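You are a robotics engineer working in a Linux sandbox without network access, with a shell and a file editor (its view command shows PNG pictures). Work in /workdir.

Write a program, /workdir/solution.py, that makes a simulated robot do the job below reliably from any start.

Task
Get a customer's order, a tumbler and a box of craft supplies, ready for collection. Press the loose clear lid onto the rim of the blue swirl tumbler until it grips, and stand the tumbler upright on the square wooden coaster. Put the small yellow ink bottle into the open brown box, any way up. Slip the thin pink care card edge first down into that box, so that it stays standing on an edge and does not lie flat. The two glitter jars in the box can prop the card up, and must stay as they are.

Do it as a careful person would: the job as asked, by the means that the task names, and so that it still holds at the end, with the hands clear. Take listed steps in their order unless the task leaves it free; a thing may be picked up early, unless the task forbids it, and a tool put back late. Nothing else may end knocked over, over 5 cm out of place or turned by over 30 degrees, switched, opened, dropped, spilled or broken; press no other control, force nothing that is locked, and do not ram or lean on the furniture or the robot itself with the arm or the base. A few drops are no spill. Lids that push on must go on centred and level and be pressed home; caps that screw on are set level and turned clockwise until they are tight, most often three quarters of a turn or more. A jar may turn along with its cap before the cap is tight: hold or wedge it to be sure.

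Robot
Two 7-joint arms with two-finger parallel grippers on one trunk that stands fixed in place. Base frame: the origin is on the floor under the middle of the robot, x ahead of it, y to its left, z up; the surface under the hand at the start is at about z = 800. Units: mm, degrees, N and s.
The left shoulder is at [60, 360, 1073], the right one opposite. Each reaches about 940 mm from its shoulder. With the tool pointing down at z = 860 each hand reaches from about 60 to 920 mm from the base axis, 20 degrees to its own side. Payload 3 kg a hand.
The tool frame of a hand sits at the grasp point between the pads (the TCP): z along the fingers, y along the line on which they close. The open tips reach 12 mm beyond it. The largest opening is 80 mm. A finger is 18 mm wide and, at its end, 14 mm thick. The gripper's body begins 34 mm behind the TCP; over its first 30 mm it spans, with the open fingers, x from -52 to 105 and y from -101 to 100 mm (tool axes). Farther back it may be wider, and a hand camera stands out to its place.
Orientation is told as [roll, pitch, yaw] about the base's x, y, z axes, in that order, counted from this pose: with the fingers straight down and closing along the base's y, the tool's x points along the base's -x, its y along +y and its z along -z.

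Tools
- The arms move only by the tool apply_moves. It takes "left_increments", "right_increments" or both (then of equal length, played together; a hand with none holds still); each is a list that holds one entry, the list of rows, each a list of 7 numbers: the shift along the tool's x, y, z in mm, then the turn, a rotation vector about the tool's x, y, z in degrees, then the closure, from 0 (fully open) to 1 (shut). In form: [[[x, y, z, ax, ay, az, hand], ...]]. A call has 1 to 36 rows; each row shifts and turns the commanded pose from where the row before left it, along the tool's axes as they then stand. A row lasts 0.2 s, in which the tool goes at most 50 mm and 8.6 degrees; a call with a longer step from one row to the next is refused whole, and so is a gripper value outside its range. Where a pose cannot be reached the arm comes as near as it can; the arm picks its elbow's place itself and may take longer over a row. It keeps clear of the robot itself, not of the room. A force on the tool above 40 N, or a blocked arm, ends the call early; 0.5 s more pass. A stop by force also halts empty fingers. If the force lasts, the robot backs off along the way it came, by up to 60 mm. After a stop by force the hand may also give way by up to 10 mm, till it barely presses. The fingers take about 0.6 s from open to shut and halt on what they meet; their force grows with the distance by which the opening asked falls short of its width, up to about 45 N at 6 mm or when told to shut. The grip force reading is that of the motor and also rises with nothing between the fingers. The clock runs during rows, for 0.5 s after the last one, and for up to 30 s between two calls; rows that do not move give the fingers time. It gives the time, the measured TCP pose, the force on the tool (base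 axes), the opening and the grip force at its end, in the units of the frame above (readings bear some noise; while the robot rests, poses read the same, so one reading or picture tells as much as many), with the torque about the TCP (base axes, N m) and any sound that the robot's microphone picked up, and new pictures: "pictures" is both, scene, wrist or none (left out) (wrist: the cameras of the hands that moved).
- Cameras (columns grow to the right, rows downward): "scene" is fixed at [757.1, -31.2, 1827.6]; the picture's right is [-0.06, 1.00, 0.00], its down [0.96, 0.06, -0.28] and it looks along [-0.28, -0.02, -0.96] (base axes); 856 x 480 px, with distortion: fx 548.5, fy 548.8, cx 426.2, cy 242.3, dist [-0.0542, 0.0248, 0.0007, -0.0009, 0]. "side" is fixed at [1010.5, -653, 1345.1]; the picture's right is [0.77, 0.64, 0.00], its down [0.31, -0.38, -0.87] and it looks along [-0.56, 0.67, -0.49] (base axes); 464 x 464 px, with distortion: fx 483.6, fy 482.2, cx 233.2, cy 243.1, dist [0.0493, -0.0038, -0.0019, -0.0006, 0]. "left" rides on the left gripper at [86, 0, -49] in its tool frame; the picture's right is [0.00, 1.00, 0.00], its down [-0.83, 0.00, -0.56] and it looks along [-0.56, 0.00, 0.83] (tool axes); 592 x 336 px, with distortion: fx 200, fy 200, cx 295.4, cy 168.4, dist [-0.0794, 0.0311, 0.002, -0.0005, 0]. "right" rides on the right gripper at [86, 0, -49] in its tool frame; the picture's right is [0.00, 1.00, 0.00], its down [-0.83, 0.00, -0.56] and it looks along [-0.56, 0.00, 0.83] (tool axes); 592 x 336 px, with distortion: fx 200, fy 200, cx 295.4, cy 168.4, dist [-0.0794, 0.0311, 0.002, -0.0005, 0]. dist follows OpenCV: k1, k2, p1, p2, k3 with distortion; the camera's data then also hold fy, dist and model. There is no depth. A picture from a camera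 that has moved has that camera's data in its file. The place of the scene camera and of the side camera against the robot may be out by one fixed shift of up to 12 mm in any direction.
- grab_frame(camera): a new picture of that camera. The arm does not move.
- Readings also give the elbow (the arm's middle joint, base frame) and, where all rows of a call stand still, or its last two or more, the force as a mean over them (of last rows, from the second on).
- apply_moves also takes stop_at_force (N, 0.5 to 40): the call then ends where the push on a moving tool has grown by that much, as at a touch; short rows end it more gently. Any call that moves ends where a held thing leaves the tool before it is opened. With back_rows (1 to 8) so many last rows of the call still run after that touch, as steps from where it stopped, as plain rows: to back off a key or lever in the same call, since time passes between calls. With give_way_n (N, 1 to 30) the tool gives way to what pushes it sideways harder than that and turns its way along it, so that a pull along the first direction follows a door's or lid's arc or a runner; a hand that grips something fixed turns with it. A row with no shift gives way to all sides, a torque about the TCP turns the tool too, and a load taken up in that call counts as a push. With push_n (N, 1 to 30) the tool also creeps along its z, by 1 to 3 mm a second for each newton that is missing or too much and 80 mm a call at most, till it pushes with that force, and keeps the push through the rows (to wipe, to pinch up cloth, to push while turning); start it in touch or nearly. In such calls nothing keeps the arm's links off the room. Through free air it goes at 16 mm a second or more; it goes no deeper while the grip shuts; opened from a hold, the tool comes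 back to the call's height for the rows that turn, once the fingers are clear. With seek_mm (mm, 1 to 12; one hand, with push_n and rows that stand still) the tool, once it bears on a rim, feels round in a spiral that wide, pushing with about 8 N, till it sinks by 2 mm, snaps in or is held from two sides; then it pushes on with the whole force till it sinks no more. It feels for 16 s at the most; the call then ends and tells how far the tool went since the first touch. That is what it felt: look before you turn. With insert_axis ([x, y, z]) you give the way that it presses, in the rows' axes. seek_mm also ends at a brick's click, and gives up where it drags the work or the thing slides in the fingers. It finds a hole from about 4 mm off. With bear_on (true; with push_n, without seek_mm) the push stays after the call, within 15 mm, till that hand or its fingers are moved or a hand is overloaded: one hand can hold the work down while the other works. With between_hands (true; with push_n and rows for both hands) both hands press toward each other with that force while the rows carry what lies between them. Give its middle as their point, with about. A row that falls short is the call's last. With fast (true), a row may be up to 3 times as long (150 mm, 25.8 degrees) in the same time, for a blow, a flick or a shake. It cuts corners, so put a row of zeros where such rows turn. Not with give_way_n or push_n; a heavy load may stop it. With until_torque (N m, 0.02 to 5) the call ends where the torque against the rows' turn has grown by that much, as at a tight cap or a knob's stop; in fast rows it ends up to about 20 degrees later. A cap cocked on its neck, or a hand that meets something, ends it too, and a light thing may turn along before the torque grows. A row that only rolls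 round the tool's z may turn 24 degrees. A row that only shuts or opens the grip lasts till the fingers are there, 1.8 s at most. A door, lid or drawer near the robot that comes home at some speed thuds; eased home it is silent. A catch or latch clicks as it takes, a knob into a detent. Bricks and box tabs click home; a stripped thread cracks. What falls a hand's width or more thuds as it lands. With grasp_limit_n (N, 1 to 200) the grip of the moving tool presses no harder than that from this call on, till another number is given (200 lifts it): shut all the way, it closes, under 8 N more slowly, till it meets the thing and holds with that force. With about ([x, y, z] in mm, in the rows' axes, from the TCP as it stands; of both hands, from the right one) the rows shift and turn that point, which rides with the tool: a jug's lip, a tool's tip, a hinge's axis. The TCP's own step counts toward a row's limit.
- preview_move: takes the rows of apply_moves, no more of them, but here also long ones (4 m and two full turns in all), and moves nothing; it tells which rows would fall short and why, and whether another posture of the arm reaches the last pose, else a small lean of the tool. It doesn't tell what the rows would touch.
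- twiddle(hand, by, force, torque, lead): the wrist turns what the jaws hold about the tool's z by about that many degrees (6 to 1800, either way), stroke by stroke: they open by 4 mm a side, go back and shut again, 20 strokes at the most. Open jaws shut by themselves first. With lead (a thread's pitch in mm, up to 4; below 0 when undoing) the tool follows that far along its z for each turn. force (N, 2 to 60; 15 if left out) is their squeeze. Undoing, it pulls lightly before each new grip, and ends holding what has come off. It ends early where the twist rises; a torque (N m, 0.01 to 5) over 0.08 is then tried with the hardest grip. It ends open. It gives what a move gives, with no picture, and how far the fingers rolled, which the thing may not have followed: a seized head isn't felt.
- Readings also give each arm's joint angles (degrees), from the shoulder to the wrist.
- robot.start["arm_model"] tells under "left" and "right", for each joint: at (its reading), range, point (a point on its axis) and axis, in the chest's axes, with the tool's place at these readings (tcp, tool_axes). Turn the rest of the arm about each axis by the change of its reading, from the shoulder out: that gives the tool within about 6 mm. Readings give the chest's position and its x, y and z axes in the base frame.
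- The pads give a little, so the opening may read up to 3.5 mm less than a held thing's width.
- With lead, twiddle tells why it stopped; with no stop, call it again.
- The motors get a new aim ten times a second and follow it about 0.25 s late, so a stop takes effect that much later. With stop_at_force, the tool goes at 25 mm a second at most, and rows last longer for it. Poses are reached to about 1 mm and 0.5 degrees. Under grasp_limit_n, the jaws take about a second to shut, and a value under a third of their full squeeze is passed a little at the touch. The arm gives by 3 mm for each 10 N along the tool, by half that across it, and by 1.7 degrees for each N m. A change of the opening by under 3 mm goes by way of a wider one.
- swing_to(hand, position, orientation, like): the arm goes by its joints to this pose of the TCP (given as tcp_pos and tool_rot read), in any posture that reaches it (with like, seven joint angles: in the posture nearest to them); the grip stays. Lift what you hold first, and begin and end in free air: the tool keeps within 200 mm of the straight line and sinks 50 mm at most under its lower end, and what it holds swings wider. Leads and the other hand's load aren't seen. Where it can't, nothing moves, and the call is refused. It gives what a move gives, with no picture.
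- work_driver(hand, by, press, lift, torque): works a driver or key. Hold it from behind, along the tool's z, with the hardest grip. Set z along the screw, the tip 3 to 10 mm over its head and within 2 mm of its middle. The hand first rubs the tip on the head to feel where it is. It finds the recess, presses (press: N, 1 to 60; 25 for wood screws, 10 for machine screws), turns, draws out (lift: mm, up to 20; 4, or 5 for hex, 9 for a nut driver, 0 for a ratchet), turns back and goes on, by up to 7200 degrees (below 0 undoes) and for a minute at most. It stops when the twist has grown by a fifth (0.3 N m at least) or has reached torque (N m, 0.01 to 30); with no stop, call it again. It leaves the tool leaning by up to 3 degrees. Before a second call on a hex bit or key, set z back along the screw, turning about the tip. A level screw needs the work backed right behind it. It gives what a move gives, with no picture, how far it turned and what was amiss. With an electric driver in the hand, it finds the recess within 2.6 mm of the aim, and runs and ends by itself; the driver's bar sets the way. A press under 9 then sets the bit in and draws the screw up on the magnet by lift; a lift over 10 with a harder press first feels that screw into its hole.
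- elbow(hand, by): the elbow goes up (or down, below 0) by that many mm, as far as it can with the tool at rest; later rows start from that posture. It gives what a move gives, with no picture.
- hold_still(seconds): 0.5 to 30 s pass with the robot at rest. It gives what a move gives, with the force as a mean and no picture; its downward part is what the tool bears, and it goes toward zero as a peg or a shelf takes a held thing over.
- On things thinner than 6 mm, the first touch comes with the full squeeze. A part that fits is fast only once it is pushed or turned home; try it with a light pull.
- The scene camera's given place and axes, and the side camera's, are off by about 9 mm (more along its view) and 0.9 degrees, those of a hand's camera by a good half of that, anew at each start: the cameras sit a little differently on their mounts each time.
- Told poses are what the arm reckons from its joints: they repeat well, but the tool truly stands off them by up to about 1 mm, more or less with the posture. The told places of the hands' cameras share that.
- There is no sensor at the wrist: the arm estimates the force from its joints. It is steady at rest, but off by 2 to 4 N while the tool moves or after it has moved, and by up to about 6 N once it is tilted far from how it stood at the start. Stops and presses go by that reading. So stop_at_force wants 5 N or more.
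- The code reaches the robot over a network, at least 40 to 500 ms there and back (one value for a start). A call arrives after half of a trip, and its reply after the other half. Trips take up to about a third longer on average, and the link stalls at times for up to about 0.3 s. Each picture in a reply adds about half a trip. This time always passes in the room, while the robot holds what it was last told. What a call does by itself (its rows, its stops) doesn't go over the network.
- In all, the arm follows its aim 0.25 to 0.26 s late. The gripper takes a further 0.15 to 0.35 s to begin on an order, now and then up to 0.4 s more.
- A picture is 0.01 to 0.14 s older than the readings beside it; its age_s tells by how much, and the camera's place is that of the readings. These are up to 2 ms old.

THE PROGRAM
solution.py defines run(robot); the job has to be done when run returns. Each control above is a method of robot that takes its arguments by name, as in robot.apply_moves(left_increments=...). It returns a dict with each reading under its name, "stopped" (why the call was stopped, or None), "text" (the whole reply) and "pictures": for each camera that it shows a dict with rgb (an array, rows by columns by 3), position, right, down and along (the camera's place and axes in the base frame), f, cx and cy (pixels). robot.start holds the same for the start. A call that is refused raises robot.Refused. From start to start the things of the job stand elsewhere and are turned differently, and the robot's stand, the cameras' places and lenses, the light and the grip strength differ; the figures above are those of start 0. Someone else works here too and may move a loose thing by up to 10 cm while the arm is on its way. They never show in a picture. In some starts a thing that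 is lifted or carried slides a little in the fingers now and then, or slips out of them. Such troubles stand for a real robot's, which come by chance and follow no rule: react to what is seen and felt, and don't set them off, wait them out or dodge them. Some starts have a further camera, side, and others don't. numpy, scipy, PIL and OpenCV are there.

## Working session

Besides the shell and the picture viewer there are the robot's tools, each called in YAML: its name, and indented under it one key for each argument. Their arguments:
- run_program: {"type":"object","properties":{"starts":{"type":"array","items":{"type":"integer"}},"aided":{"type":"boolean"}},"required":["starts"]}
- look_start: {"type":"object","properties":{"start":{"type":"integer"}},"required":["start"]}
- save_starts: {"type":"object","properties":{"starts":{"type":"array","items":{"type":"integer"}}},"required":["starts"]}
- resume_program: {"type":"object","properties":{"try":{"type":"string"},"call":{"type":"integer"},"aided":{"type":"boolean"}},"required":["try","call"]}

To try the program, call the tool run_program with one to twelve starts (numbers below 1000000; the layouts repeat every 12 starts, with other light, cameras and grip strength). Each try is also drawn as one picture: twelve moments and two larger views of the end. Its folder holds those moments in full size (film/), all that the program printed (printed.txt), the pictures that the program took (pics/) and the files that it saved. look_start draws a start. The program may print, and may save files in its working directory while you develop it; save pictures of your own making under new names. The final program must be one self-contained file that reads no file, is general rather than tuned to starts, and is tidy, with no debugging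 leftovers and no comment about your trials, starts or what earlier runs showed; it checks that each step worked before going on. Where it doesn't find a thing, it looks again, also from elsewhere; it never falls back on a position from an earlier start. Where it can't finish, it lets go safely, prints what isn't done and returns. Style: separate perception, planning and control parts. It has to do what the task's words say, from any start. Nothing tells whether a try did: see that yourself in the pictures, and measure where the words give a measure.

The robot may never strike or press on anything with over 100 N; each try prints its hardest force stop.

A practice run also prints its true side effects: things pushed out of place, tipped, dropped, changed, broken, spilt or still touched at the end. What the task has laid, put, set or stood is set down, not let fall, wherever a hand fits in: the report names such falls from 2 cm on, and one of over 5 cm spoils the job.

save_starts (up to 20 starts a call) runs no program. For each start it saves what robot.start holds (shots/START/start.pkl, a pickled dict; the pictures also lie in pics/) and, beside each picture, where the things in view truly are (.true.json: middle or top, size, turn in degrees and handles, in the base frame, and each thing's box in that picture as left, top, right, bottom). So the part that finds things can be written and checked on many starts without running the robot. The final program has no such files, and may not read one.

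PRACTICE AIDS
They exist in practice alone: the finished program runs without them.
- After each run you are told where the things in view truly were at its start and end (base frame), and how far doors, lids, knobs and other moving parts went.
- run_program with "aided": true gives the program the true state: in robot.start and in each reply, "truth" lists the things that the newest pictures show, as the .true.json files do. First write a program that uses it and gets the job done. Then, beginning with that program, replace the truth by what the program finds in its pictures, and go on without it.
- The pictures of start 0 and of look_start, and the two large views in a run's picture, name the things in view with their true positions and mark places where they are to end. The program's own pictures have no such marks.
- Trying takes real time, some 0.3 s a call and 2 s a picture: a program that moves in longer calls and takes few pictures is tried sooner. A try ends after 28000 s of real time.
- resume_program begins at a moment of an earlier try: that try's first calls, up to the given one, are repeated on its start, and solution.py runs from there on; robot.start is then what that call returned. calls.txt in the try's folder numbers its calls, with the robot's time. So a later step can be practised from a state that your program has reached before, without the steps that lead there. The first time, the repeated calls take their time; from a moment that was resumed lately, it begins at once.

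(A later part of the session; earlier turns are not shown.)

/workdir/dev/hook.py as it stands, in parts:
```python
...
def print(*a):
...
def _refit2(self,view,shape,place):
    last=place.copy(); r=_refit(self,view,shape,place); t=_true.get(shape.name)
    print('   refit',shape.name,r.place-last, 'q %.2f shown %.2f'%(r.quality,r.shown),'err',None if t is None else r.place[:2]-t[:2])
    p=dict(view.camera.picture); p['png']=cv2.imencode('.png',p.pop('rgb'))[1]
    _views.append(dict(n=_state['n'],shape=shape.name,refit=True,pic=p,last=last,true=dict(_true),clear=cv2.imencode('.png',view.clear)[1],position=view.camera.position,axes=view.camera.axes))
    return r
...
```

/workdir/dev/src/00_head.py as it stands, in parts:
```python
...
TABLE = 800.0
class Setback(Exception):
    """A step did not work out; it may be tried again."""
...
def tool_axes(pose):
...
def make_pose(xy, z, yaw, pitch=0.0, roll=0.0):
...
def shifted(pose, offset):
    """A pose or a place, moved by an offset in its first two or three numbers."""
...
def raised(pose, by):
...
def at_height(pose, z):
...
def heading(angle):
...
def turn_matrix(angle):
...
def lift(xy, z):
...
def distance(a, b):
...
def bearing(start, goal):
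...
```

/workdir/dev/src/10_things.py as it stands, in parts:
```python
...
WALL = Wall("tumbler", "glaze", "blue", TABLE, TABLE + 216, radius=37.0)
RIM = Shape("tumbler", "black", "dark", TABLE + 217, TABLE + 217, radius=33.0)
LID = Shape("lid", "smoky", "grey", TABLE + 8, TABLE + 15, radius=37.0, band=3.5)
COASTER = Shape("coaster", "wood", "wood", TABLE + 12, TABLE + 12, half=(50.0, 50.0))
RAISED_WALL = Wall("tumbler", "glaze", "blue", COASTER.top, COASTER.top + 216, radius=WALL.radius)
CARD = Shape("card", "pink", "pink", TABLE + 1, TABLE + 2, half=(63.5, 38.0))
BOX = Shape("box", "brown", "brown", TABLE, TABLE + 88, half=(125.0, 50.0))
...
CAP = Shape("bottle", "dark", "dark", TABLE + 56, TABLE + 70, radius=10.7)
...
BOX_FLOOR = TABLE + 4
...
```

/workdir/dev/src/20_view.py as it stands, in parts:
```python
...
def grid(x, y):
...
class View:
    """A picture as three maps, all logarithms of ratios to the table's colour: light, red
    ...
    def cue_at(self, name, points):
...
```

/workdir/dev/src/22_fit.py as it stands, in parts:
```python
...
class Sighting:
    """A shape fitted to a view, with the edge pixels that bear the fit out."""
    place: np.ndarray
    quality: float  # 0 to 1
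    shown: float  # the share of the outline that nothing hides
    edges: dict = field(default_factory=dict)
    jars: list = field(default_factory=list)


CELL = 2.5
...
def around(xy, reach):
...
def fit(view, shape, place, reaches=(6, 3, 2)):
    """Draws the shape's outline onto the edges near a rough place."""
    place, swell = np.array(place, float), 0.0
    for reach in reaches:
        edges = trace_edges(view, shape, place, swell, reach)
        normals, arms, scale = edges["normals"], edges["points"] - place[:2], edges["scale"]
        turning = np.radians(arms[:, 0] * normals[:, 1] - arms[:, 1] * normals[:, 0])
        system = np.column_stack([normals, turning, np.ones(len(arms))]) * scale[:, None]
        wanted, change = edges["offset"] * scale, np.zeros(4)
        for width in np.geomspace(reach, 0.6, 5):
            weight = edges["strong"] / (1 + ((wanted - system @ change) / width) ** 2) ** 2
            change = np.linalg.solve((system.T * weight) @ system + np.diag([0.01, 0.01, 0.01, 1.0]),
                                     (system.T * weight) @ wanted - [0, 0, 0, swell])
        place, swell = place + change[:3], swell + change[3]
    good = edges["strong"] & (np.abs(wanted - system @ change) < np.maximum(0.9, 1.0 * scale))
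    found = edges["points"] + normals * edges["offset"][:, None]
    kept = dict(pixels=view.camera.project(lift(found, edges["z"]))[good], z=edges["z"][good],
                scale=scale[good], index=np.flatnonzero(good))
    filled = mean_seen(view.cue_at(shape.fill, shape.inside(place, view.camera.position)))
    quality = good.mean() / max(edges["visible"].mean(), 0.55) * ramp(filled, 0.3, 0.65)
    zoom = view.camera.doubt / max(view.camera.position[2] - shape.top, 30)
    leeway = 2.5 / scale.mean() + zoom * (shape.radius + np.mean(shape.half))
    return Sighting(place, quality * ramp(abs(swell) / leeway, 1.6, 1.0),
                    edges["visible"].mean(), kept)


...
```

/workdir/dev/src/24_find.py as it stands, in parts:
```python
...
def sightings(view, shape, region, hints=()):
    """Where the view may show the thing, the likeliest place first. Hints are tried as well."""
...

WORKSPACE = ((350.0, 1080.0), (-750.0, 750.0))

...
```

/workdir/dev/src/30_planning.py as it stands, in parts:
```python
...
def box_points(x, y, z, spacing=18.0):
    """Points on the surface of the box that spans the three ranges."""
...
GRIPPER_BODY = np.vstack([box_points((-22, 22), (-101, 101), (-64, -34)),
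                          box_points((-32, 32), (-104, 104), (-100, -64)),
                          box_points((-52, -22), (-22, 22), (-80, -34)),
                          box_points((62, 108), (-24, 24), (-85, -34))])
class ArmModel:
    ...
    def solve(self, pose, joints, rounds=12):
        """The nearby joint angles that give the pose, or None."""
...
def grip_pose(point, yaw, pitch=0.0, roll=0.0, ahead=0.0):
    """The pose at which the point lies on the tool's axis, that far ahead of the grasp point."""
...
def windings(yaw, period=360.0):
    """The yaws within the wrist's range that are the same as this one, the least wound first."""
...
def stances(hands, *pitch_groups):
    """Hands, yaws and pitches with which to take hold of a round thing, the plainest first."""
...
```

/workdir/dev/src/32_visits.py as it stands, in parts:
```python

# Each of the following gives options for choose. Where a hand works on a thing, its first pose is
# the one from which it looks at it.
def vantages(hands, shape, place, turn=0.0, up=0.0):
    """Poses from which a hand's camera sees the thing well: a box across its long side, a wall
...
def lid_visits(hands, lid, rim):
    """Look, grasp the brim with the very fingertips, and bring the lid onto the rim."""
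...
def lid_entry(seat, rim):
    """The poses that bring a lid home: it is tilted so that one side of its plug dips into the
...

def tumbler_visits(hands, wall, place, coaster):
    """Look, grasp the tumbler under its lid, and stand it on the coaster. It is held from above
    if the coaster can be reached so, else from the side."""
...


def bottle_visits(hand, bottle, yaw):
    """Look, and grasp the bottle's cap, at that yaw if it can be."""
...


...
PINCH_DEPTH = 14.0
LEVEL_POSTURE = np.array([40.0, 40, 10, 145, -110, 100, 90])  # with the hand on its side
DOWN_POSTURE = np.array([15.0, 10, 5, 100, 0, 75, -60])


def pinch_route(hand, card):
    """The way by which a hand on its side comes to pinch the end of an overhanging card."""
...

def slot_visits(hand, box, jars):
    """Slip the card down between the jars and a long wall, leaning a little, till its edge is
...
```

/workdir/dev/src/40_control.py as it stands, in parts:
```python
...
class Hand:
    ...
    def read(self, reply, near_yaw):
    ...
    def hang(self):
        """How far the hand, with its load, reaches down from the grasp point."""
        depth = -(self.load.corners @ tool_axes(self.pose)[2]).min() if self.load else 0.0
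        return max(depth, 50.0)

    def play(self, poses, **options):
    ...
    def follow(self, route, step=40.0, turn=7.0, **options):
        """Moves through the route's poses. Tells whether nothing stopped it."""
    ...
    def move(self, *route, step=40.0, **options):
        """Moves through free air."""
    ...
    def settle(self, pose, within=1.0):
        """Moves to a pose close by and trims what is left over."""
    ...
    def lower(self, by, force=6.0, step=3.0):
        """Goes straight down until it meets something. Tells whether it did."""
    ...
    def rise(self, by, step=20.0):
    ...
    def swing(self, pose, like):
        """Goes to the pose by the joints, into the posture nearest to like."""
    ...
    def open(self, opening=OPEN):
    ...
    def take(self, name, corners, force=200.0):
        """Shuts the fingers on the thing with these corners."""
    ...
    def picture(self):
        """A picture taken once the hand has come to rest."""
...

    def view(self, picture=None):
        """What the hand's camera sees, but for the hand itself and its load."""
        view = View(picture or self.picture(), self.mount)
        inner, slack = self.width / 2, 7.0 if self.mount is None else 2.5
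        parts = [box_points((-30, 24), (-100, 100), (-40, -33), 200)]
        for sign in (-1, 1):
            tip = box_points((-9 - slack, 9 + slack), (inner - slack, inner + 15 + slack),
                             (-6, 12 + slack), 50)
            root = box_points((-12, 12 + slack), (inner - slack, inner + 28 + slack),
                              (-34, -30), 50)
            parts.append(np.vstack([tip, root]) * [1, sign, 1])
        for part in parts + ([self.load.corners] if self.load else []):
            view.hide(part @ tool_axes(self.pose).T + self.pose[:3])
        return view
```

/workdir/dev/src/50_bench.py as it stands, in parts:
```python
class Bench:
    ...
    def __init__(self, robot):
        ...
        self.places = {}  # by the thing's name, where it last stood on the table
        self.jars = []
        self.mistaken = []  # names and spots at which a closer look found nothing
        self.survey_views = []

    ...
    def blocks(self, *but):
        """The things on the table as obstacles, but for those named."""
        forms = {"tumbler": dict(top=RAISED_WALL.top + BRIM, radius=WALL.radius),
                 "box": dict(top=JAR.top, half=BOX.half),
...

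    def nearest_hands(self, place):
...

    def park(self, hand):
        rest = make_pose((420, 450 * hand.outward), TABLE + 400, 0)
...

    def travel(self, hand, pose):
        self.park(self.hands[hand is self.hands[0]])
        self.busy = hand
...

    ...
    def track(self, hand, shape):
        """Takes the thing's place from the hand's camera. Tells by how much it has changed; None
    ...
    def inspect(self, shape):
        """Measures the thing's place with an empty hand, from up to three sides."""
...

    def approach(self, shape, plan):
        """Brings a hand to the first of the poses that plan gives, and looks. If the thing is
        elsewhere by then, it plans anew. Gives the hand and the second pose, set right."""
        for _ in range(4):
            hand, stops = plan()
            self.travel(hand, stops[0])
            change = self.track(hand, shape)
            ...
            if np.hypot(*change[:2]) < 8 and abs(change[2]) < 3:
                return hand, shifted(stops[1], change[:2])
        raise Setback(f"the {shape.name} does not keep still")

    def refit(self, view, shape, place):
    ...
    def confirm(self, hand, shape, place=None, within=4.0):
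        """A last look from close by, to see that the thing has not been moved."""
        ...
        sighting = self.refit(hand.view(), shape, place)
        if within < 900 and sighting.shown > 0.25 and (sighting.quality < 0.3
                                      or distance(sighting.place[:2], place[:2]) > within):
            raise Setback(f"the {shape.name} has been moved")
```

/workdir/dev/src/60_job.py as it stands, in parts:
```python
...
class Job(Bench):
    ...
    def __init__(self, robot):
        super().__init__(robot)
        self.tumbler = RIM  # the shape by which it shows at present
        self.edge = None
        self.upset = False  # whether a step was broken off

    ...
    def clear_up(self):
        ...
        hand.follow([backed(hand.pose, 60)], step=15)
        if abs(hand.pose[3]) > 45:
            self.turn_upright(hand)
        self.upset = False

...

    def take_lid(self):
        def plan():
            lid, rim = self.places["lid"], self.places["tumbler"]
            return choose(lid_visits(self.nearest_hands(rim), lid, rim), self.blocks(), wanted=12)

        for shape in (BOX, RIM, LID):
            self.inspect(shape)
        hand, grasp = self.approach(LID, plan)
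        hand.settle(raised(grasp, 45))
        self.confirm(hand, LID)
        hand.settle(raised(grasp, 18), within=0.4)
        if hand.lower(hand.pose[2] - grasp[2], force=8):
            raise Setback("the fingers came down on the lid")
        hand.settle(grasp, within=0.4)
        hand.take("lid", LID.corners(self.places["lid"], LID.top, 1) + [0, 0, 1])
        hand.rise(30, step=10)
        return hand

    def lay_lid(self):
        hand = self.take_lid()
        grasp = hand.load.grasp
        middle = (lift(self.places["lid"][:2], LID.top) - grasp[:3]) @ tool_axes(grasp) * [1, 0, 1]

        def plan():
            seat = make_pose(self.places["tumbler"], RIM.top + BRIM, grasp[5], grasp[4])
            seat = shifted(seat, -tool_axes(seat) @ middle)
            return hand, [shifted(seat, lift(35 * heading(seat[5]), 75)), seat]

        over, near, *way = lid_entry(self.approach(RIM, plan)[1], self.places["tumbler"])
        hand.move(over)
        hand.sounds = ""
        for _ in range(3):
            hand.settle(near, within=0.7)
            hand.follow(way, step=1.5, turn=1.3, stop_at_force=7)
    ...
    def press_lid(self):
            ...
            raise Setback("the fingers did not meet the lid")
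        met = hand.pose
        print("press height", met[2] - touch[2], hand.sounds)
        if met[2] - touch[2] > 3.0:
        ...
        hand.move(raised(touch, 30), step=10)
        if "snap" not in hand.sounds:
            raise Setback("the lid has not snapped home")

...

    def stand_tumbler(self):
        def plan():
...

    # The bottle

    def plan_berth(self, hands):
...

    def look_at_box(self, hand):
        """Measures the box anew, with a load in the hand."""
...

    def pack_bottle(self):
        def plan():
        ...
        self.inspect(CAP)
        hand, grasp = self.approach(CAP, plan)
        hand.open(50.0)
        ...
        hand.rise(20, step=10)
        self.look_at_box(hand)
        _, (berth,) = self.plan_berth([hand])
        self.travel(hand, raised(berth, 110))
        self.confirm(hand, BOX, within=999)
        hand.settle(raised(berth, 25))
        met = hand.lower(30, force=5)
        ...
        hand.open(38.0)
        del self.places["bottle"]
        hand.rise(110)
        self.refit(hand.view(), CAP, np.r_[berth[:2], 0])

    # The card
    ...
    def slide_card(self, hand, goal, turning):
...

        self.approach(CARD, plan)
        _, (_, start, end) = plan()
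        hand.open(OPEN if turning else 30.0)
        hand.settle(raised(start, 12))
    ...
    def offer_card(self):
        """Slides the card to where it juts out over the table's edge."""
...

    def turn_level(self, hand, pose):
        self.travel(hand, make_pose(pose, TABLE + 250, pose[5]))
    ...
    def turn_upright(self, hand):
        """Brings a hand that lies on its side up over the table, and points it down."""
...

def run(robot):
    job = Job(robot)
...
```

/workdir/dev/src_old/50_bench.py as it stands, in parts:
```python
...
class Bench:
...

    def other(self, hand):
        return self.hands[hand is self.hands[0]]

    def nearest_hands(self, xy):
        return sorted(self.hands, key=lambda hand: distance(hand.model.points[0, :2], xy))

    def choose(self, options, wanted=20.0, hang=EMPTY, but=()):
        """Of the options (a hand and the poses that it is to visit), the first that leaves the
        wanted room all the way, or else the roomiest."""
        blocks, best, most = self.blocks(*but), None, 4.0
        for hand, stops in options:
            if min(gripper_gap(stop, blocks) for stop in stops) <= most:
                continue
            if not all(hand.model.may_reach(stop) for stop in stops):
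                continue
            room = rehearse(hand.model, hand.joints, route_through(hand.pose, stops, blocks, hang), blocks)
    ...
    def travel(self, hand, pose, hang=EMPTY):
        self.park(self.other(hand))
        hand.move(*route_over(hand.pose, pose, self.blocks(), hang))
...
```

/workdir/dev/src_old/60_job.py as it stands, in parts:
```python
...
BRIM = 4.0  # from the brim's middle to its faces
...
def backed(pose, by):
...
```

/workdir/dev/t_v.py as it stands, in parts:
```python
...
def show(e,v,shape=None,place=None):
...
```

```bash
cd /workdir/dev; python - <<'E'
def sub(f,a,b):
    s=open(f).read(); assert s.count(a)==1,(f,a,s.count(a)); open(f,'w').write(s.replace(a,b,1))
def cut(f,a,b,new):
    s=open(f).read(); i=s.index(a); j=s.index(b,i) if b else len(s); open(f,'w').write(s[:i]+new+s[j:])
f='src/22_fit.py'
sub(f,'''    shown: float  # the share of the outline that nothing hides
''','''    shown: float  # the share of the outline that nothing hides
    borne_out: float  # the share of that on which an edge lies
''')
sub(f,'''edges["visible"].mean(), kept)''','''edges["visible"].mean(), good.sum() / max(edges["visible"].sum(), 1), kept)''')
f='src/24_find.py'
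sub(f,'''WORKSPACE = ''','''def way_is_bare(view, start, goal, reach):
    """Whether the view shows only table within reach of the line between two places, as far as
    it shows anything there."""
    along = np.arange(0, distance(start[:2], goal[:2]), CELL)
    cells = grid(along, np.arange(-reach, reach, CELL)) @ turn_matrix(bearing(start, goal)).T
    bare = view.cue_at("grey", lift(start[:2] + cells, TABLE))
    return bool(cv2.blur(np.nan_to_num(bare, nan=1.0), (7, 7)).min() > 0.35)


def held_card(view, pose, expected):
    """The corners, in the tool's axes, of the card that another hand holds in that pose; None
    if it does not show. The view is turned so that the card's plane stands for the table."""
    camera, axes = view.camera, tool_axes(pose)
    side = np.sign((camera.position - pose[:3]) @ axes[:, 1])
    plane = np.array([[0, side, 0], [0, 0, side], [1, 0, 0]])
    camera.position = (camera.position - pose[:3]) @ axes @ plane + [0, 0, CARD.top]
    camera.axes = (axes @ plane).T @ camera.axes
    middle = np.r_[(expected.mean(axis=0) @ plane)[:2], 0]
    found = sightings(view, CARD, around(middle, 40), [middle])[0]
    print("held card", found.place - middle, found.quality, found.shown)
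    if found.quality < 0.5:
        return None
    return (CARD.corners(found.place, TABLE, 0)[:4] - [0, 0, TABLE]) @ plane.T


WORKSPACE = ''')
f='src/32_visits.py'
cut(f,'def tumbler_visits','def bottle_visits','''def top_grasps(hands, wall, place, coaster):
    """Look, grasp the tumbler from above, just under its lid, and stand it on the coaster."""
    onto_coaster = lift(coaster[:2] - place[:2], COASTER.top - wall.low)
    for hand, yaw, pitch in stances(hands, (0,), (10, -10)):
        grasp = grip_pose(lift(place[:2], wall.top - (11 if pitch else 16)), yaw, pitch,
                          ahead=5 if pitch else 0)
        look = shifted(grasp, lift(-80 * heading(yaw), 70))
        yield hand, [look, grasp, shifted(grasp, onto_coaster)]


def side_grasps(hands, wall, place, coaster):
    """The same with the hand pointing ahead, its camera on top, which reaches farther."""
    for hand, aside in itertools.product(hands, (40, 30, 50)):
        first, last = (bearing(hand.model.shoulder, xy) + (aside - 180) * hand.outward
                       for xy in (place, coaster))
        grasp = grip_pose(lift(place[:2], wall.top - 22), first, 90, ahead=6)
        stand = grip_pose(lift(coaster[:2], RAISED_WALL.top - 22), last, 90, ahead=6)
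        yield hand, [raised(backed(grasp, 120), 15), grasp, stand]


''')
sub(f,'''LEVEL_POSTURE = np.array([40.0, 40, 10, 145, -110, 100, 90])  # with the hand on its side
DOWN_POSTURE = np.array([15.0, 10, 5, 100, 0, 75, -60])
''','')
sub(f,'''# Each of the following''','''# Joint angles that suit a hand that is parked, points down, lies on its side, or points ahead
PARKED_POSTURE = np.array([-4.0, -34, -7, 132, -4, 82, -10])
DOWN_POSTURE = np.array([15.0, 10, 5, 100, 0, 75, -60])
LEVEL_POSTURE = np.array([40.0, 40, 10, 145, -110, 100, 90])
AHEAD_POSTURE = np.array([25.0, -12, 6, 135, -117, 54, -48])


# Each of the following''')
cut(f,'def slot_visits',None,'''def slot_visits(hand, box, jars, bottle, corners):
    """Slip the card down between the jars and a long wall, on the side away from the bottle and
    leaning a little, till its lowest corner is just over the floor."""
    middle = box[:2] + heading(box[2]) * ((np.mean(jars, axis=0) - box[:2]) @ heading(box[2]))
    sides = sorted((heading(box[2] + turn) for turn in (90, -90)), key=lambda side: side[0])
    sides.sort(key=lambda side: distance(bottle, middle + 35 * side) < 65)
    lowest = corners[np.argmax(corners[:, 2])]
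    foot = [lowest[0] - CARD.half[1] * np.sign(lowest[0] - corners[:, 0].mean()), 0, lowest[2]]
    for side, lean, yaw in itertools.product(sides, (6.0, -6.0), windings(box[2], 180)):
        roll = lean * np.sign(side @ heading(yaw + 90))
        slot = make_pose(middle + side * (34.5 + 0.75 * lean), BOX_FLOOR + 12, yaw, roll=roll)
        slot = shifted(slot, -tool_axes(slot) @ foot)
        yield hand, [backed(slot, 105), slot]

''')
f='src/40_control.py'
sub(f,'''        depth = -(self.load.corners @ tool_axes(self.pose)[2]).min() if self.load else 0.0
        return max(depth, 50.0)
''','''        if not self.load:
            return 50.0
        return max(-(self.load.corners @ tool_axes(self.pose)[2]).min(), 25.0)

    def upright(self):
        return np.hypot(*self.pose[3:5]) < 45
''')
cut(f,'    def view(self',None,'''    def view(self, picture=None):
        """What the hand's camera sees, but for the hand itself and its load."""
        view = View(picture or self.picture(), self.mount)
        self.hide_fingers(view)
        if self.load:
            self.hide(view, self.load.corners)
        return view

    def hide(self, view, points):
        view.hide(points @ tool_axes(self.pose).T + self.pose[:3])

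    def hide_fingers(self, view):
        inner, slack = self.width / 2, 7.0 if self.mount is None else 2.5
        self.hide(view, box_points((-30, 24), (-100, 100), (-40, -33), 200))
        tip = box_points((-9 - slack, 9 + slack), (inner - slack, inner + 15 + slack),
                         (-6, 12 + slack), 50)
        root = box_points((-12, 12 + slack), (inner - slack, inner + 28 + slack), (-34, -30), 50)
        for sign in (-1, 1):
            self.hide(view, np.vstack([tip, root]) * [1, sign, 1])

''')
f='src/50_bench.py'
sub(f,'''        self.jars = []
''','''        self.tumbler = RIM  # the shape by which it shows at present
        self.jars = []
''')
sub(f,'dict(top=RAISED_WALL.top + BRIM, radius','dict(top=self.tumbler.top + BRIM, radius')
cut(f,'    def park(','    def travel(','''    def other(self, hand):
        return self.hands[hand is self.hands[0]]

    def park(self, hand):
        """Takes the arm out of the way, and into its usual posture."""
        rest = make_pose((420, 450 * hand.outward), TABLE + 400, 0)
        if not hand.upright():
            hand.follow([at_height(hand.pose, TABLE + 400)])
        elif distance(hand.pose, rest) > 20:
            hand.follow([at_height(hand.pose, max(hand.pose[2], RAISED_WALL.top + 65))])
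            hand.move(rest)
        if np.abs(hand.joints - PARKED_POSTURE).max() > 20:
            hand.swing(rest, PARKED_POSTURE)

''')
sub(f,'self.park(self.hands[hand is self.hands[0]])','self.park(self.other(hand))')
sub(f,'''            hand, stops = plan()
''','''            hand, stops = self.replan(plan)
''')
sub(f,'''    def approach(self''','''    def replan(self, plan):
        """What plan gives; if it finds no way from where the arms are, from where they park."""
        try:
            return plan()
        except Setback:
            if any(hand.load or not hand.upright() for hand in self.hands):
                raise
        for hand in self.hands:
            self.park(hand)
        return plan()

    def approach(self''')
sub(f,'''elsewhere by then, it plans anew. Gives the hand and the second pose, set right."""''','''elsewhere by then, it plans anew. Gives the hand and the poses, set right by the look."""''')
sub(f,'return hand, shifted(stops[1], change[:2])','return hand, [stops[0], shifted(stops[1], change[:2]), *stops[2:]]')
cut(f,'        if within < 900','            raise Setback(f"the {shape.name} has been moved")','''        if sighting.shown > 0.15 and (sighting.borne_out < 0.3
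                                      or distance(sighting.place[:2], place[:2]) > within):
''')
sub('hook.py',"'q %.2f shown %.2f'%(r.quality,r.shown)","'q %.2f shown %.2f borne %.2f'%(r.quality,r.shown,r.borne_out)")

f='src/60_job.py'
sub(f,'''        self.tumbler = RIM  # the shape by which it shows at present
''','''        self.packed_bottle = np.zeros(2)
''')
sub(f,'''        if abs(hand.pose[3]) > 45:
            self.turn_upright(hand)
''','''        if not hand.upright():
            self.park(hand)
''')
cut(f,'    def take_lid(self)','        hand.sounds = ""','''    def take_lid(self):
        def plan():
            lid, rim = self.places["lid"], self.places["tumbler"]
            return choose(lid_visits(self.nearest_hands(rim), lid, rim), self.blocks(), wanted=12)

        def plan_rim():
            hand, (_, _, seat) = plan()
            return hand, [raised(seat, 45), seat]

        for shape in (BOX, LID):
            self.inspect(shape)
        self.inspect(RIM)
        self.approach(RIM, plan_rim)
        hand, (_, grasp, _) = self.approach(LID, plan)
        hand.settle(raised(grasp, 45))
        self.confirm(hand, LID)
        hand.settle(raised(grasp, 18), within=0.4)
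        if hand.lower(hand.pose[2] - grasp[2], force=8):
            raise Setback("the fingers came down on the lid")
        hand.settle(grasp, within=0.4)
        hand.take("lid", LID.corners(self.places["lid"], LID.top, 1) + [0, 0, 1])
        hand.rise(20, step=10)
        return hand

    def lay_lid(self):
        hand = self.take_lid()
        grasp, rim = hand.load.grasp, self.places["tumbler"]
        middle = (lift(self.places["lid"][:2], LID.top) - grasp[:3]) @ tool_axes(grasp) * [1, 0, 1]
        seat = make_pose(rim, RIM.top + BRIM, grasp[5], grasp[4])
        over, near, *way = lid_entry(shifted(seat, -tool_axes(seat) @ middle), rim)
        self.travel(hand, over)
        self.confirm(hand, RIM)
''')
cut(f,'        met = hand.pose\n','        if "snap" not in','''        print("press height", hand.pose[2] - touch[2], hand.sounds)
        if hand.pose[2] - touch[2] > 3.0:
            raise Setback("the lid stands proud of the rim")
        for deeper in (7, 3, 3):  # the arm gives, so the force grows with the depth
            hand.follow([raised(hand.pose, -deeper)] * 3, step=2)
            print("pressed", hand.pose[2] - touch[2], hand.force, hand.sounds)
            if "snap" in hand.sounds:
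                break
        hand.follow([raised(hand.pose, 45)], step=10)
''')
cut(f,'    def stand_tumbler','    # The bottle','''    def way_to_coaster_is_free(self):
        tumbler, coaster = self.places["tumbler"], self.places["coaster"]
        if distance(tumbler[:2], coaster[:2]) > 300:
            return False
        middle = (tumbler + coaster) / 2
        options = vantages(self.nearest_hands(middle), COASTER, middle, up=160)
        hand, (pose,) = choose(options, self.blocks())
        self.travel(hand, pose)
        view = hand.view()
        view.hide(WALL.corners(tumbler, self.tumbler.top + BRIM, 5))
        view.hide(COASTER.corners(coaster, COASTER.top, 5))
        free = way_is_bare(view, tumbler, coaster, WALL.radius + 25)
        print("way free", free)
        return free

    def take_tumbler(self):
        """Gives the hand, and the pose in which it would stand the tumbler on the coaster."""
        def plan():
            options = grasps(hands, wall, self.places["tumbler"], self.places["coaster"])
            return choose(options, self.blocks("tumbler"), wanted=15, last_hang=205)

        wall, hands, grasps = self.tumbler, self.nearest_hands(self.places["coaster"]), top_grasps
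        try:
            self.replan(plan)
        except Setback:
            hands, grasps = hands[:1], side_grasps
            out = hands[0].outward
            self.swing_out(hands[0], make_pose((600, 150 * out), TABLE + 400, -165 * out, 90),
                           AHEAD_POSTURE)
        hand, (_, grasp, stand) = self.approach(wall, plan)
        hand.settle(backed(grasp, 42 if hand.upright() else 65))
        hand.move(grasp, step=4, stop_at_force=6)
        hand.take("tumbler", WALL.corners(self.places["tumbler"], wall.top + BRIM, 1))
        self.tumbler = WALL
        return hand, stand

    def stand_tumbler(self):
        self.inspect(COASTER)
        self.inspect(self.tumbler)
        low = self.way_to_coaster_is_free()
        hand, stand = self.take_tumbler()
        over = raised(stand, 18)
        hand.move(at_height(hand.pose, over[2]), step=7)
        if low:
            hand.move(over, step=25)
        else:
            self.travel(hand, over)
        self.confirm(hand, COASTER)
        met = hand.lower(24, force=5)
        print("stand height", hand.pose[2] - stand[2])
        if not met:
            raise Setback("the tumbler did not come to stand on the coaster")
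        hand.open()
        self.places["tumbler"], self.tumbler = np.r_[self.places["coaster"][:2], 0], RAISED_WALL
        hand.move(backed(hand.pose, 75 if hand.upright() else 120), step=15)
        if hand.upright():
            hand.move(shifted(hand.pose, -80 * heading(stand[5])))
        change = self.track(hand, RAISED_WALL)
        print("tumbler off the coaster's middle", change)
        if change is None or np.hypot(*change[:2]) > 12:
            raise Setback("the tumbler does not stand in the middle of the coaster")
        self.park(hand)

''')
cut(f,'    def look_at_box','    def pack_bottle','')
sub(f,'hand, grasp = self.approach(CAP, plan)','hand, (_, grasp) = self.approach(CAP, plan)')
sub(f,'''        self.look_at_box(hand)
        _, (berth,) = self.plan_berth([hand])
        self.travel(hand, raised(berth, 110))
        self.confirm(hand, BOX, within=999)
''','''        _, (berth,) = self.plan_berth([hand])
        self.travel(hand, raised(berth, 116))
        self.confirm(hand, BOX, within=5)
''')
sub(f,'''        del self.places["bottle"]
        hand.rise(110)
        self.refit(hand.view(), CAP, np.r_[berth[:2], 0])
''','''        del self.places["bottle"]
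        self.packed_bottle = berth[:2]
        hand.rise(110)
''')
sub(f,'''        self.approach(CARD, plan)
        _, (_, start, end) = plan()
''','''        _, (_, start, end) = self.approach(CARD, plan)
''')
cut(f,'    def turn_level','def run(','''    def swing_out(self, hand, pose, posture):
        """Brings the hand over the pose, pointing down, and swings it into that pose."""
        self.travel(hand, make_pose(pose, max(pose[2], TABLE + 250), np.clip(pose[5], -90, 90)))
        hand.swing(pose, posture)

    def turn_card_upright(self, hand):
        """Brings the pinched card in over the table, and up, and points it down."""
        ahead = tool_axes(hand.pose)[:2, 2]
        start = hand.pose
        hand.move(raised(start, 40), step=10)
        hand.move(shifted(start, lift(40 * ahead, 50)), shifted(start, lift(40 * ahead, 130)),
                  shifted(start, lift(70 * ahead, 200)))
        upright = make_pose(start[:2] + 100 * ahead, TABLE + 240, -90 * hand.outward)
        like = hand.model.solve(upright, DOWN_POSTURE, rounds=40)
        hand.swing(upright, DOWN_POSTURE if like is None else like)

    def lay_card_back(self, hand):
        pinch = hand.load.grasp
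        if hand.upright():
            self.swing_out(hand, raised(backed(pinch, -40), 190), LEVEL_POSTURE)
        hand.move(at_height(pinch, hand.pose[2]), raised(pinch, 20), step=20)
        hand.move(raised(pinch, 4), step=4)

    def take_card(self):
        hand, card = self.offer_card()
        high, near, pinch = pinch_route(hand, card)
        self.swing_out(hand, high, LEVEL_POSTURE)
        hand.opening = 30.0
        hand.move(near, step=25)
        hand.settle(near)
        hand.move(pinch, step=5, stop_at_force=8)
        hand.take("card", CARD.corners(card, CARD.top + 4, 0) - [0, 0, 2])
        self.turn_card_upright(hand)
        return hand

    def pack_card(self):
        def plan():
            options = slot_visits(hand, self.places["box"], self.jars, self.packed_bottle, corners)
            return choose(options, self.blocks())[1]

        self.inspect(BOX)
        hand = self.take_card()
        corners = hand.load.corners
        self.travel(hand, plan()[0])
        self.confirm(hand, BOX, within=5)
        view = self.other(hand).view()
        hand.hide_fingers(view)
        hand.hide(view, GRIPPER_BODY)
        self.refit(view, CARD, np.zeros(3))
        seen = held_card(view, hand.pose, corners)
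        corners = corners if seen is None else seen
        entry, slot = plan()
        hand.settle(entry)
        hand.move(slot, step=10)
        hand.open(40.0)
        del self.places["card"]
        hand.move(backed(slot, 100), step=15)
        self.inspect(BOX)


''')
E
./build.sh
```

```text
1700 solution.py
```

run_program:
  starts: [25,36,38,41,48,50,51,52]
  aided: true

```text
start 25: the program ran to its end; ended at 349 s after 243 calls; force stops 0; side effects: none; picture: runs/025_start25/film.png
truly, at the start (base frame, mm): blue swirl tumbler middle [525.0, 62.0, 908.0], turned 29.0 degrees; wooden coaster middle [940.0, -269.0, 806.0], turned -126.0 degrees; yellow ink bottle middle [570.0, 290.0, 843.0], turned 0.0 degrees; packing box middle [650.0, 50.0, 844.0], turned -90.0 degrees; care card middle [470.0, 257.0, 801.0], turned 134.0 degrees; gift carton top [650.0, 50.0, 804.0], turned -90.0 degrees; ink bottle cap middle [570.0, 290.0, 873.0], turned 0.0 degrees; ink bottle cap middle [715.0, -246.0, 873.0], turned -86.0 degrees; ink bottle cap middle [711.0, -301.0, 873.0], turned -71.0 degrees; ink bottle cap middle [710.0, -358.0, 873.0], turned -70.0 degrees; ink bottle cap middle [797.0, -273.0, 873.0], turned -89.0 degrees; turner switch middle [850.0, 354.0, 941.0], turned to -12.0 degrees (shut -12.0, open 12.0); white ink bottle middle [715.0, -246.0, 843.0], turned -86.0 degrees; lid middle [650.0, 95.0, 887.0], turned -90.0 degrees; ink bottle cap middle [713.0, -419.0, 873.0], turned -90.0 degrees; lid middle [650.0, 5.0, 887.0], turned -90.0 degrees
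truly, at the end (base frame, mm): blue swirl tumbler middle [942.0, -270.0, 920.0], turned -8.0 degrees; wooden coaster middle [940.0, -269.0, 806.0], turned -126.0 degrees; yellow ink bottle middle [649.0, 144.0, 847.0], turned 0.0 degrees; packing box middle [650.0, 50.0, 844.0], turned -90.0 degrees; care card middle [626.0, 48.0, 866.0], turned -2.0 degrees; gift carton top [650.0, 50.0, 804.0], turned -90.0 degrees; ink bottle cap middle [712.0, -476.0, 873.0], turned -106.0 degrees; ink bottle cap middle [713.0, -419.0, 873.0], turned -90.0 degrees; ink bottle cap middle [710.0, -358.0, 873.0], turned -70.0 degrees
truly, parts that move: turner switch turns from -12 (shut) to 12 (open) degrees: -12 at the start, -12 to -12 on the way, -12 at the end; drive socket turns from 0 (shut) to 360 (open) degrees: 0 at the start, 0 to 0 on the way, 0 at the end; dial turns from 0 (shut) to 355 (open) degrees: 0 at the start, 0 to 0 on the way, 0 at the end
solution.py:1446: UserWarning: Gimbal lock detected. Setting third angle to zero since it is not possible to uniquely determine all angles.
  self.swing_out(hands[0], make_pose((600, 150 * out), TABLE + 400, -165 * out, 90),

start 36: the program ran to its end; ended at 410 s after 267 calls; force stops 0; side effects: none; picture: runs/025_start36/film.png
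truly, at the start (base frame, mm): blue swirl tumbler middle [591.0, -220.0, 908.0], turned 148.0 degrees; wooden coaster middle [719.0, -238.0, 806.0], turned -3.0 degrees; yellow ink bottle middle [670.0, 240.0, 843.0], turned 0.0 degrees; packing box middle [750.0, 0.0, 844.0], turned -90.0 degrees; care card middle [620.0, -3.0, 801.0], turned -179.0 degrees; gift carton top [750.0, 0.0, 804.0], turned -90.0 degrees; ink bottle cap middle [670.0, 240.0, 873.0], turned 0.0 degrees; lid middle [750.0, 45.0, 887.0], turned -90.0 degrees; tumbler lid middle [590.0, -100.0, 807.0], turned -90.0 degrees; lid middle [750.0, -45.0, 887.0], turned -90.0 degrees; glitter jar middle [750.0, 45.0, 847.0], turned -90.0 degrees
truly, at the end (base frame, mm): blue swirl tumbler middle [717.0, -239.0, 920.0], turned 148.0 degrees; wooden coaster middle [719.0, -238.0, 806.0], turned -3.0 degrees; yellow ink bottle middle [750.0, 93.0, 847.0], turned 0.0 degrees; packing box middle [750.0, 0.0, 844.0], turned -90.0 degrees; care card middle [708.0, 0.0, 866.0], turned -180.0 degrees; gift carton top [750.0, 0.0, 804.0], turned -90.0 degrees; tumbler lid middle [717.0, -238.0, 1030.0], turned -90.0 degrees
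truly, parts that move: turner switch turns from -12 (shut) to 12 (open) degrees: -12 at the start, -12 to -12 on the way, -12 at the end; drive socket turns from 0 (shut) to 360 (open) degrees: 0 at the start, 0 to 0 on the way, 0 at the end
[156] EVENT moved card [ 620.   -3.  801. -179.    0.] [ 610.   46.  801. -177.    0.]  in right [ 9.5 49.  25.6] w 30.4
[158] Setback: the card has been moved.

start 38: the program ran to its end; ended at 366 s after 243 calls; force stops 0; side effects: none; picture: runs/025_start38/film.png
truly, at the start (base frame, mm): blue swirl tumbler middle [493.0, -403.0, 908.0], turned 43.0 degrees; wooden coaster middle [544.0, -240.0, 806.0], turned -9.0 degrees; yellow ink bottle middle [620.0, 240.0, 843.0], turned 0.0 degrees; packing box middle [700.0, 0.0, 844.0], turned -90.0 degrees; care card middle [490.0, 187.0, 801.0], turned -97.0 degrees; gift carton top [700.0, 0.0, 804.0], turned -90.0 degrees; lid middle [700.0, 45.0, 887.0], turned -90.0 degrees; ink bottle cap middle [620.0, 240.0, 873.0], turned 0.0 degrees; lid middle [700.0, -45.0, 887.0], turned -90.0 degrees
truly, at the end (base frame, mm): blue swirl tumbler middle [540.0, -240.0, 920.0], turned 43.0 degrees; wooden coaster middle [544.0, -240.0, 806.0], turned -9.0 degrees; yellow ink bottle middle [698.0, 92.0, 847.0], turned 0.0 degrees; packing box middle [700.0, 0.0, 844.0], turned -90.0 degrees; care card middle [675.0, 4.0, 866.0], turned 2.0 degrees; gift carton top [700.0, 0.0, 804.0], turned -90.0 degrees; tumbler lid middle [541.0, -239.0, 1030.0], turned -96.0 degrees
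truly, parts that move: turner switch turns from -12 (shut) to 12 (open) degrees: -12 at the start, -12 to -12 on the way, -12 at the end; drive socket turns from 0 (shut) to 360 (open) degrees: 0 at the start, 0 to 0 on the way, 0 at the end

start 41: the program ran to its end; ended at 410 s after 240 calls; force stops 0; side effects: none; picture: runs/025_start41/film.png
truly, at the start (base frame, mm): blue swirl tumbler middle [620.0, -150.0, 908.0], turned -90.0 degrees; wooden coaster middle [589.0, -285.0, 806.0], turned -29.0 degrees; yellow ink bottle middle [620.0, 290.0, 843.0], turned 0.0 degrees; packing box middle [700.0, 50.0, 844.0], turned -90.0 degrees; care card middle [519.0, 203.0, 801.0], turned 141.0 degrees; gift carton top [700.0, 50.0, 804.0], turned -90.0 degrees; ink bottle cap middle [620.0, 290.0, 873.0], turned 0.0 degrees; lid middle [700.0, 95.0, 887.0], turned -90.0 degrees; lid middle [700.0, 5.0, 887.0], turned -90.0 degrees; tumbler lid middle [540.0, -50.0, 807.0], turned -90.0 degrees; ink bottle cap middle [765.0, -246.0, 873.0], turned -86.0 degrees
truly, at the end (base frame, mm): blue swirl tumbler middle [584.0, -296.0, 920.0], turned -91.0 degrees; wooden coaster middle [589.0, -285.0, 806.0], turned -28.0 degrees; yellow ink bottle middle [700.0, 148.0, 847.0], turned 105.0 degrees; packing box middle [700.0, 50.0, 844.0], turned -90.0 degrees; care card middle [674.0, 57.0, 866.0], turned 1.0 degrees; gift carton top [700.0, 50.0, 804.0], turned -90.0 degrees; tumbler lid middle [585.0, -296.0, 1030.0], turned -91.0 degrees
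truly, parts that move: turner switch turns from -12 (shut) to 12 (open) degrees: -12 at the start, -12 to -12 on the way, -12 at the end; drive socket turns from 0 (shut) to 360 (open) degrees: 0 at the start, 0 to 0 on the way, 0 at the end

start 48: the program ran to its end; ended at 356 s after 228 calls; force stops 0; side effects: none; picture: runs/025_start48/film.png
truly, at the start (base frame, mm): blue swirl tumbler middle [591.0, -220.0, 908.0], turned 148.0 degrees; wooden coaster middle [719.0, -238.0, 806.0], turned -3.0 degrees; yellow ink bottle middle [670.0, 240.0, 843.0], turned 0.0 degrees; packing box middle [750.0, 0.0, 844.0], turned -90.0 degrees; care card middle [620.0, -3.0, 801.0], turned -179.0 degrees; gift carton top [750.0, 0.0, 804.0], turned -90.0 degrees; ink bottle cap middle [670.0, 240.0, 873.0], turned 0.0 degrees; lid middle [750.0, 45.0, 887.0], turned -90.0 degrees; lid middle [750.0, -45.0, 887.0], turned -90.0 degrees; glitter jar middle [750.0, 45.0, 847.0], turned -90.0 degrees; glitter jar middle [750.0, -45.0, 847.0], turned -90.0 degrees
truly, at the end (base frame, mm): blue swirl tumbler middle [718.0, -238.0, 920.0], turned 149.0 degrees; wooden coaster middle [719.0, -238.0, 806.0], turned -3.0 degrees; yellow ink bottle middle [749.0, 95.0, 847.0], turned 0.0 degrees; packing box middle [750.0, 0.0, 844.0], turned -90.0 degrees; care card middle [709.0, -8.0, 866.0], turned 180.0 degrees; gift carton top [750.0, 0.0, 804.0], turned -90.0 degrees; tumbler lid middle [718.0, -238.0, 1030.0], turned -89.0 degrees
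truly, parts that move: drive socket turns from 0 (shut) to 360 (open) degrees: 0 at the start, 0 to 0 on the way, 0 at the end; turner switch turns from -12 (shut) to 12 (open) degrees: -12 at the start, -12 to -12 on the way, -12 at the end

start 50: the program ran to its end; ended at 688 s after 399 calls; force stops 0; side effects: none; picture: runs/025_start50/film.png
truly, at the start (base frame, mm): blue swirl tumbler middle [493.0, -403.0, 908.0], turned 43.0 degrees; wooden coaster middle [544.0, -240.0, 806.0], turned -9.0 degrees; yellow ink bottle middle [620.0, 240.0, 843.0], turned 0.0 degrees; packing box middle [700.0, 0.0, 844.0], turned -90.0 degrees; care card middle [490.0, 187.0, 801.0], turned -97.0 degrees; gift carton top [700.0, 0.0, 804.0], turned -90.0 degrees; lid middle [700.0, 45.0, 887.0], turned -90.0 degrees; ink bottle cap middle [620.0, 240.0, 873.0], turned 0.0 degrees; lid middle [700.0, -45.0, 887.0], turned -90.0 degrees; glitter jar middle [700.0, 45.0, 847.0], turned -90.0 degrees; glitter jar middle [700.0, -45.0, 847.0], turned -90.0 degrees; turner switch middle [900.0, 304.0, 941.0], turned to -12.0 degrees (shut -12.0, open 12.0); drive socket middle [900.0, 253.0, 896.0], turned to 0.0 degrees (shut 0.0, open 360.0); ink bottle cap middle [761.0, -351.0, 873.0], turned -71.0 degrees; turner arm middle [900.0, 95.0, 896.0], turned 90.0 degrees; ink bottle cap middle [765.0, -296.0, 873.0], turned -86.0 degrees
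truly, at the end (base frame, mm): blue swirl tumbler middle [540.0, -241.0, 920.0], turned 42.0 degrees; wooden coaster middle [544.0, -240.0, 806.0], turned -9.0 degrees; yellow ink bottle middle [710.0, 254.0, 814.0], turned -93.0 degrees; packing box middle [700.0, 0.0, 844.0], turned -90.0 degrees; care card middle [675.0, 2.0, 866.0], turned 1.0 degrees; gift carton top [700.0, 0.0, 804.0], turned -90.0 degrees; tumbler lid middle [540.0, -241.0, 1028.0], turned -78.0 degrees
truly, parts that move: turner switch turns from -12 (shut) to 12 (open) degrees: -12 at the start, -12 to -12 on the way, -12 at the end; drive socket turns from 0 (shut) to 360 (open) degrees: 0 at the start, 0 to 0 on the way, 0 at the end
[126] EVENT None stopped in row 7 (left hand): the held thing left the tool; the commanded pose is now the measured one
[126] Setback: the bottle has slipped out of the left hand.
[145] Setback: the bottle is not where it was thought to be.
[196] Setback: the bottle is not where it was thought to be.
[198] EVENT out of reach
[238] Setback: the bottle is nowhere to be seen.
[289] Setback: the bottle is not where it was thought to be.
[289] Not done: putting the ink bottle into the box.

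start 51: the program ran to its end; ended at 327 s after 219 calls; force stops 0; side effects: none; picture: runs/025_start51/film.png
truly, at the start (base frame, mm): blue swirl tumbler middle [546.0, -286.0, 908.0], turned 21.0 degrees; wooden coaster middle [634.0, -449.0, 806.0], turned -140.0 degrees; yellow ink bottle middle [620.0, 190.0, 843.0], turned 0.0 degrees; packing box middle [700.0, -50.0, 844.0], turned -90.0 degrees; care card middle [505.0, 120.0, 801.0], turned 18.0 degrees; gift carton top [700.0, -50.0, 804.0], turned -90.0 degrees; ink bottle cap middle [761.0, -458.0, 873.0], turned -70.0 degrees; ink bottle cap middle [761.0, -401.0, 873.0], turned -71.0 degrees; ink bottle cap middle [763.0, -519.0, 873.0], turned -89.0 degrees; ink bottle cap middle [765.0, -346.0, 873.0], turned -86.0 degrees; ink bottle cap middle [762.0, -576.0, 873.0], turned -106.0 degrees; blue ink bottle middle [761.0, -458.0, 843.0], turned -70.0 degrees; teal ink bottle middle [761.0, -401.0, 843.0], turned -71.0 degrees; lid middle [700.0, -5.0, 887.0], turned -90.0 degrees; ink bottle cap middle [620.0, 190.0, 873.0], turned 0.0 degrees; purple ink bottle middle [763.0, -519.0, 843.0], turned -89.0 degrees
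truly, at the end (base frame, mm): blue swirl tumbler middle [634.0, -450.0, 920.0], turned 22.0 degrees; wooden coaster middle [634.0, -449.0, 806.0], turned -140.0 degrees; yellow ink bottle middle [699.0, 44.0, 847.0], turned 0.0 degrees; packing box middle [700.0, -50.0, 844.0], turned -90.0 degrees; care card middle [676.0, -58.0, 866.0], turned 175.0 degrees; gift carton top [700.0, -50.0, 804.0], turned -90.0 degrees; tumbler lid middle [634.0, -450.0, 1028.0], turned -89.0 degrees
truly, parts that move: turner switch turns from -12 (shut) to 12 (open) degrees: -12 at the start, -12 to -12 on the way, -12 at the end; drive socket turns from 0 (shut) to 360 (open) degrees: 0 at the start, 0 to 0 on the way, 0 at the end
[106] Setback: the tumbler does not stand in the middle of the coaster.

start 52: the program ran to its end; ended at 495 s after 277 calls; force stops 0; side effects: none; picture: runs/025_start52/film.png
truly, at the start (base frame, mm): blue swirl tumbler middle [539.0, -324.0, 908.0], turned -177.0 degrees; wooden coaster middle [654.0, -236.0, 806.0], turned -85.0 degrees; yellow ink bottle middle [620.0, 290.0, 843.0], turned 0.0 degrees; packing box middle [700.0, 50.0, 844.0], turned -90.0 degrees; care card middle [560.0, 140.0, 801.0], turned -66.0 degrees; gift carton top [700.0, 50.0, 804.0], turned -90.0 degrees; ink bottle cap middle [620.0, 290.0, 873.0], turned 0.0 degrees; lid middle [700.0, 95.0, 887.0], turned -90.0 degrees; glitter jar middle [700.0, 95.0, 847.0], turned -90.0 degrees; lid middle [700.0, 5.0, 887.0], turned -90.0 degrees; ink bottle cap middle [765.0, -246.0, 873.0], turned -86.0 degrees; ink bottle cap middle [761.0, -301.0, 873.0], turned -71.0 degrees; glitter jar middle [700.0, 5.0, 847.0], turned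 -90.0 degrees; ink bottle cap middle [760.0, -358.0, 873.0], turned -70.0 degrees; turner switch middle [900.0, 354.0, 941.0], turned to -12.0 degrees (shut -12.0, open 12.0); tumbler lid middle [540.0, -50.0, 807.0], turned -90.0 degrees
truly, at the end (base frame, mm): blue swirl tumbler middle [654.0, -237.0, 920.0], turned -179.0 degrees; wooden coaster middle [654.0, -236.0, 806.0], turned -85.0 degrees; yellow ink bottle middle [699.0, 143.0, 847.0], turned 0.0 degrees; packing box middle [700.0, 50.0, 844.0], turned -90.0 degrees; care card middle [674.0, 64.0, 866.0], turned -177.0 degrees; tumbler lid middle [654.0, -237.0, 1030.0], turned -99.0 degrees
truly, parts that move: turner switch turns from -12 (shut) to 12 (open) degrees: -12 at the start, -12 to -12 on the way, -12 at the end; drive socket turns from 0 (shut) to 360 (open) degrees: 0 at the start, 0 to 0 on the way, 0 at the end
[106] Setback: the tumbler does not stand in the middle of the coaster.
```

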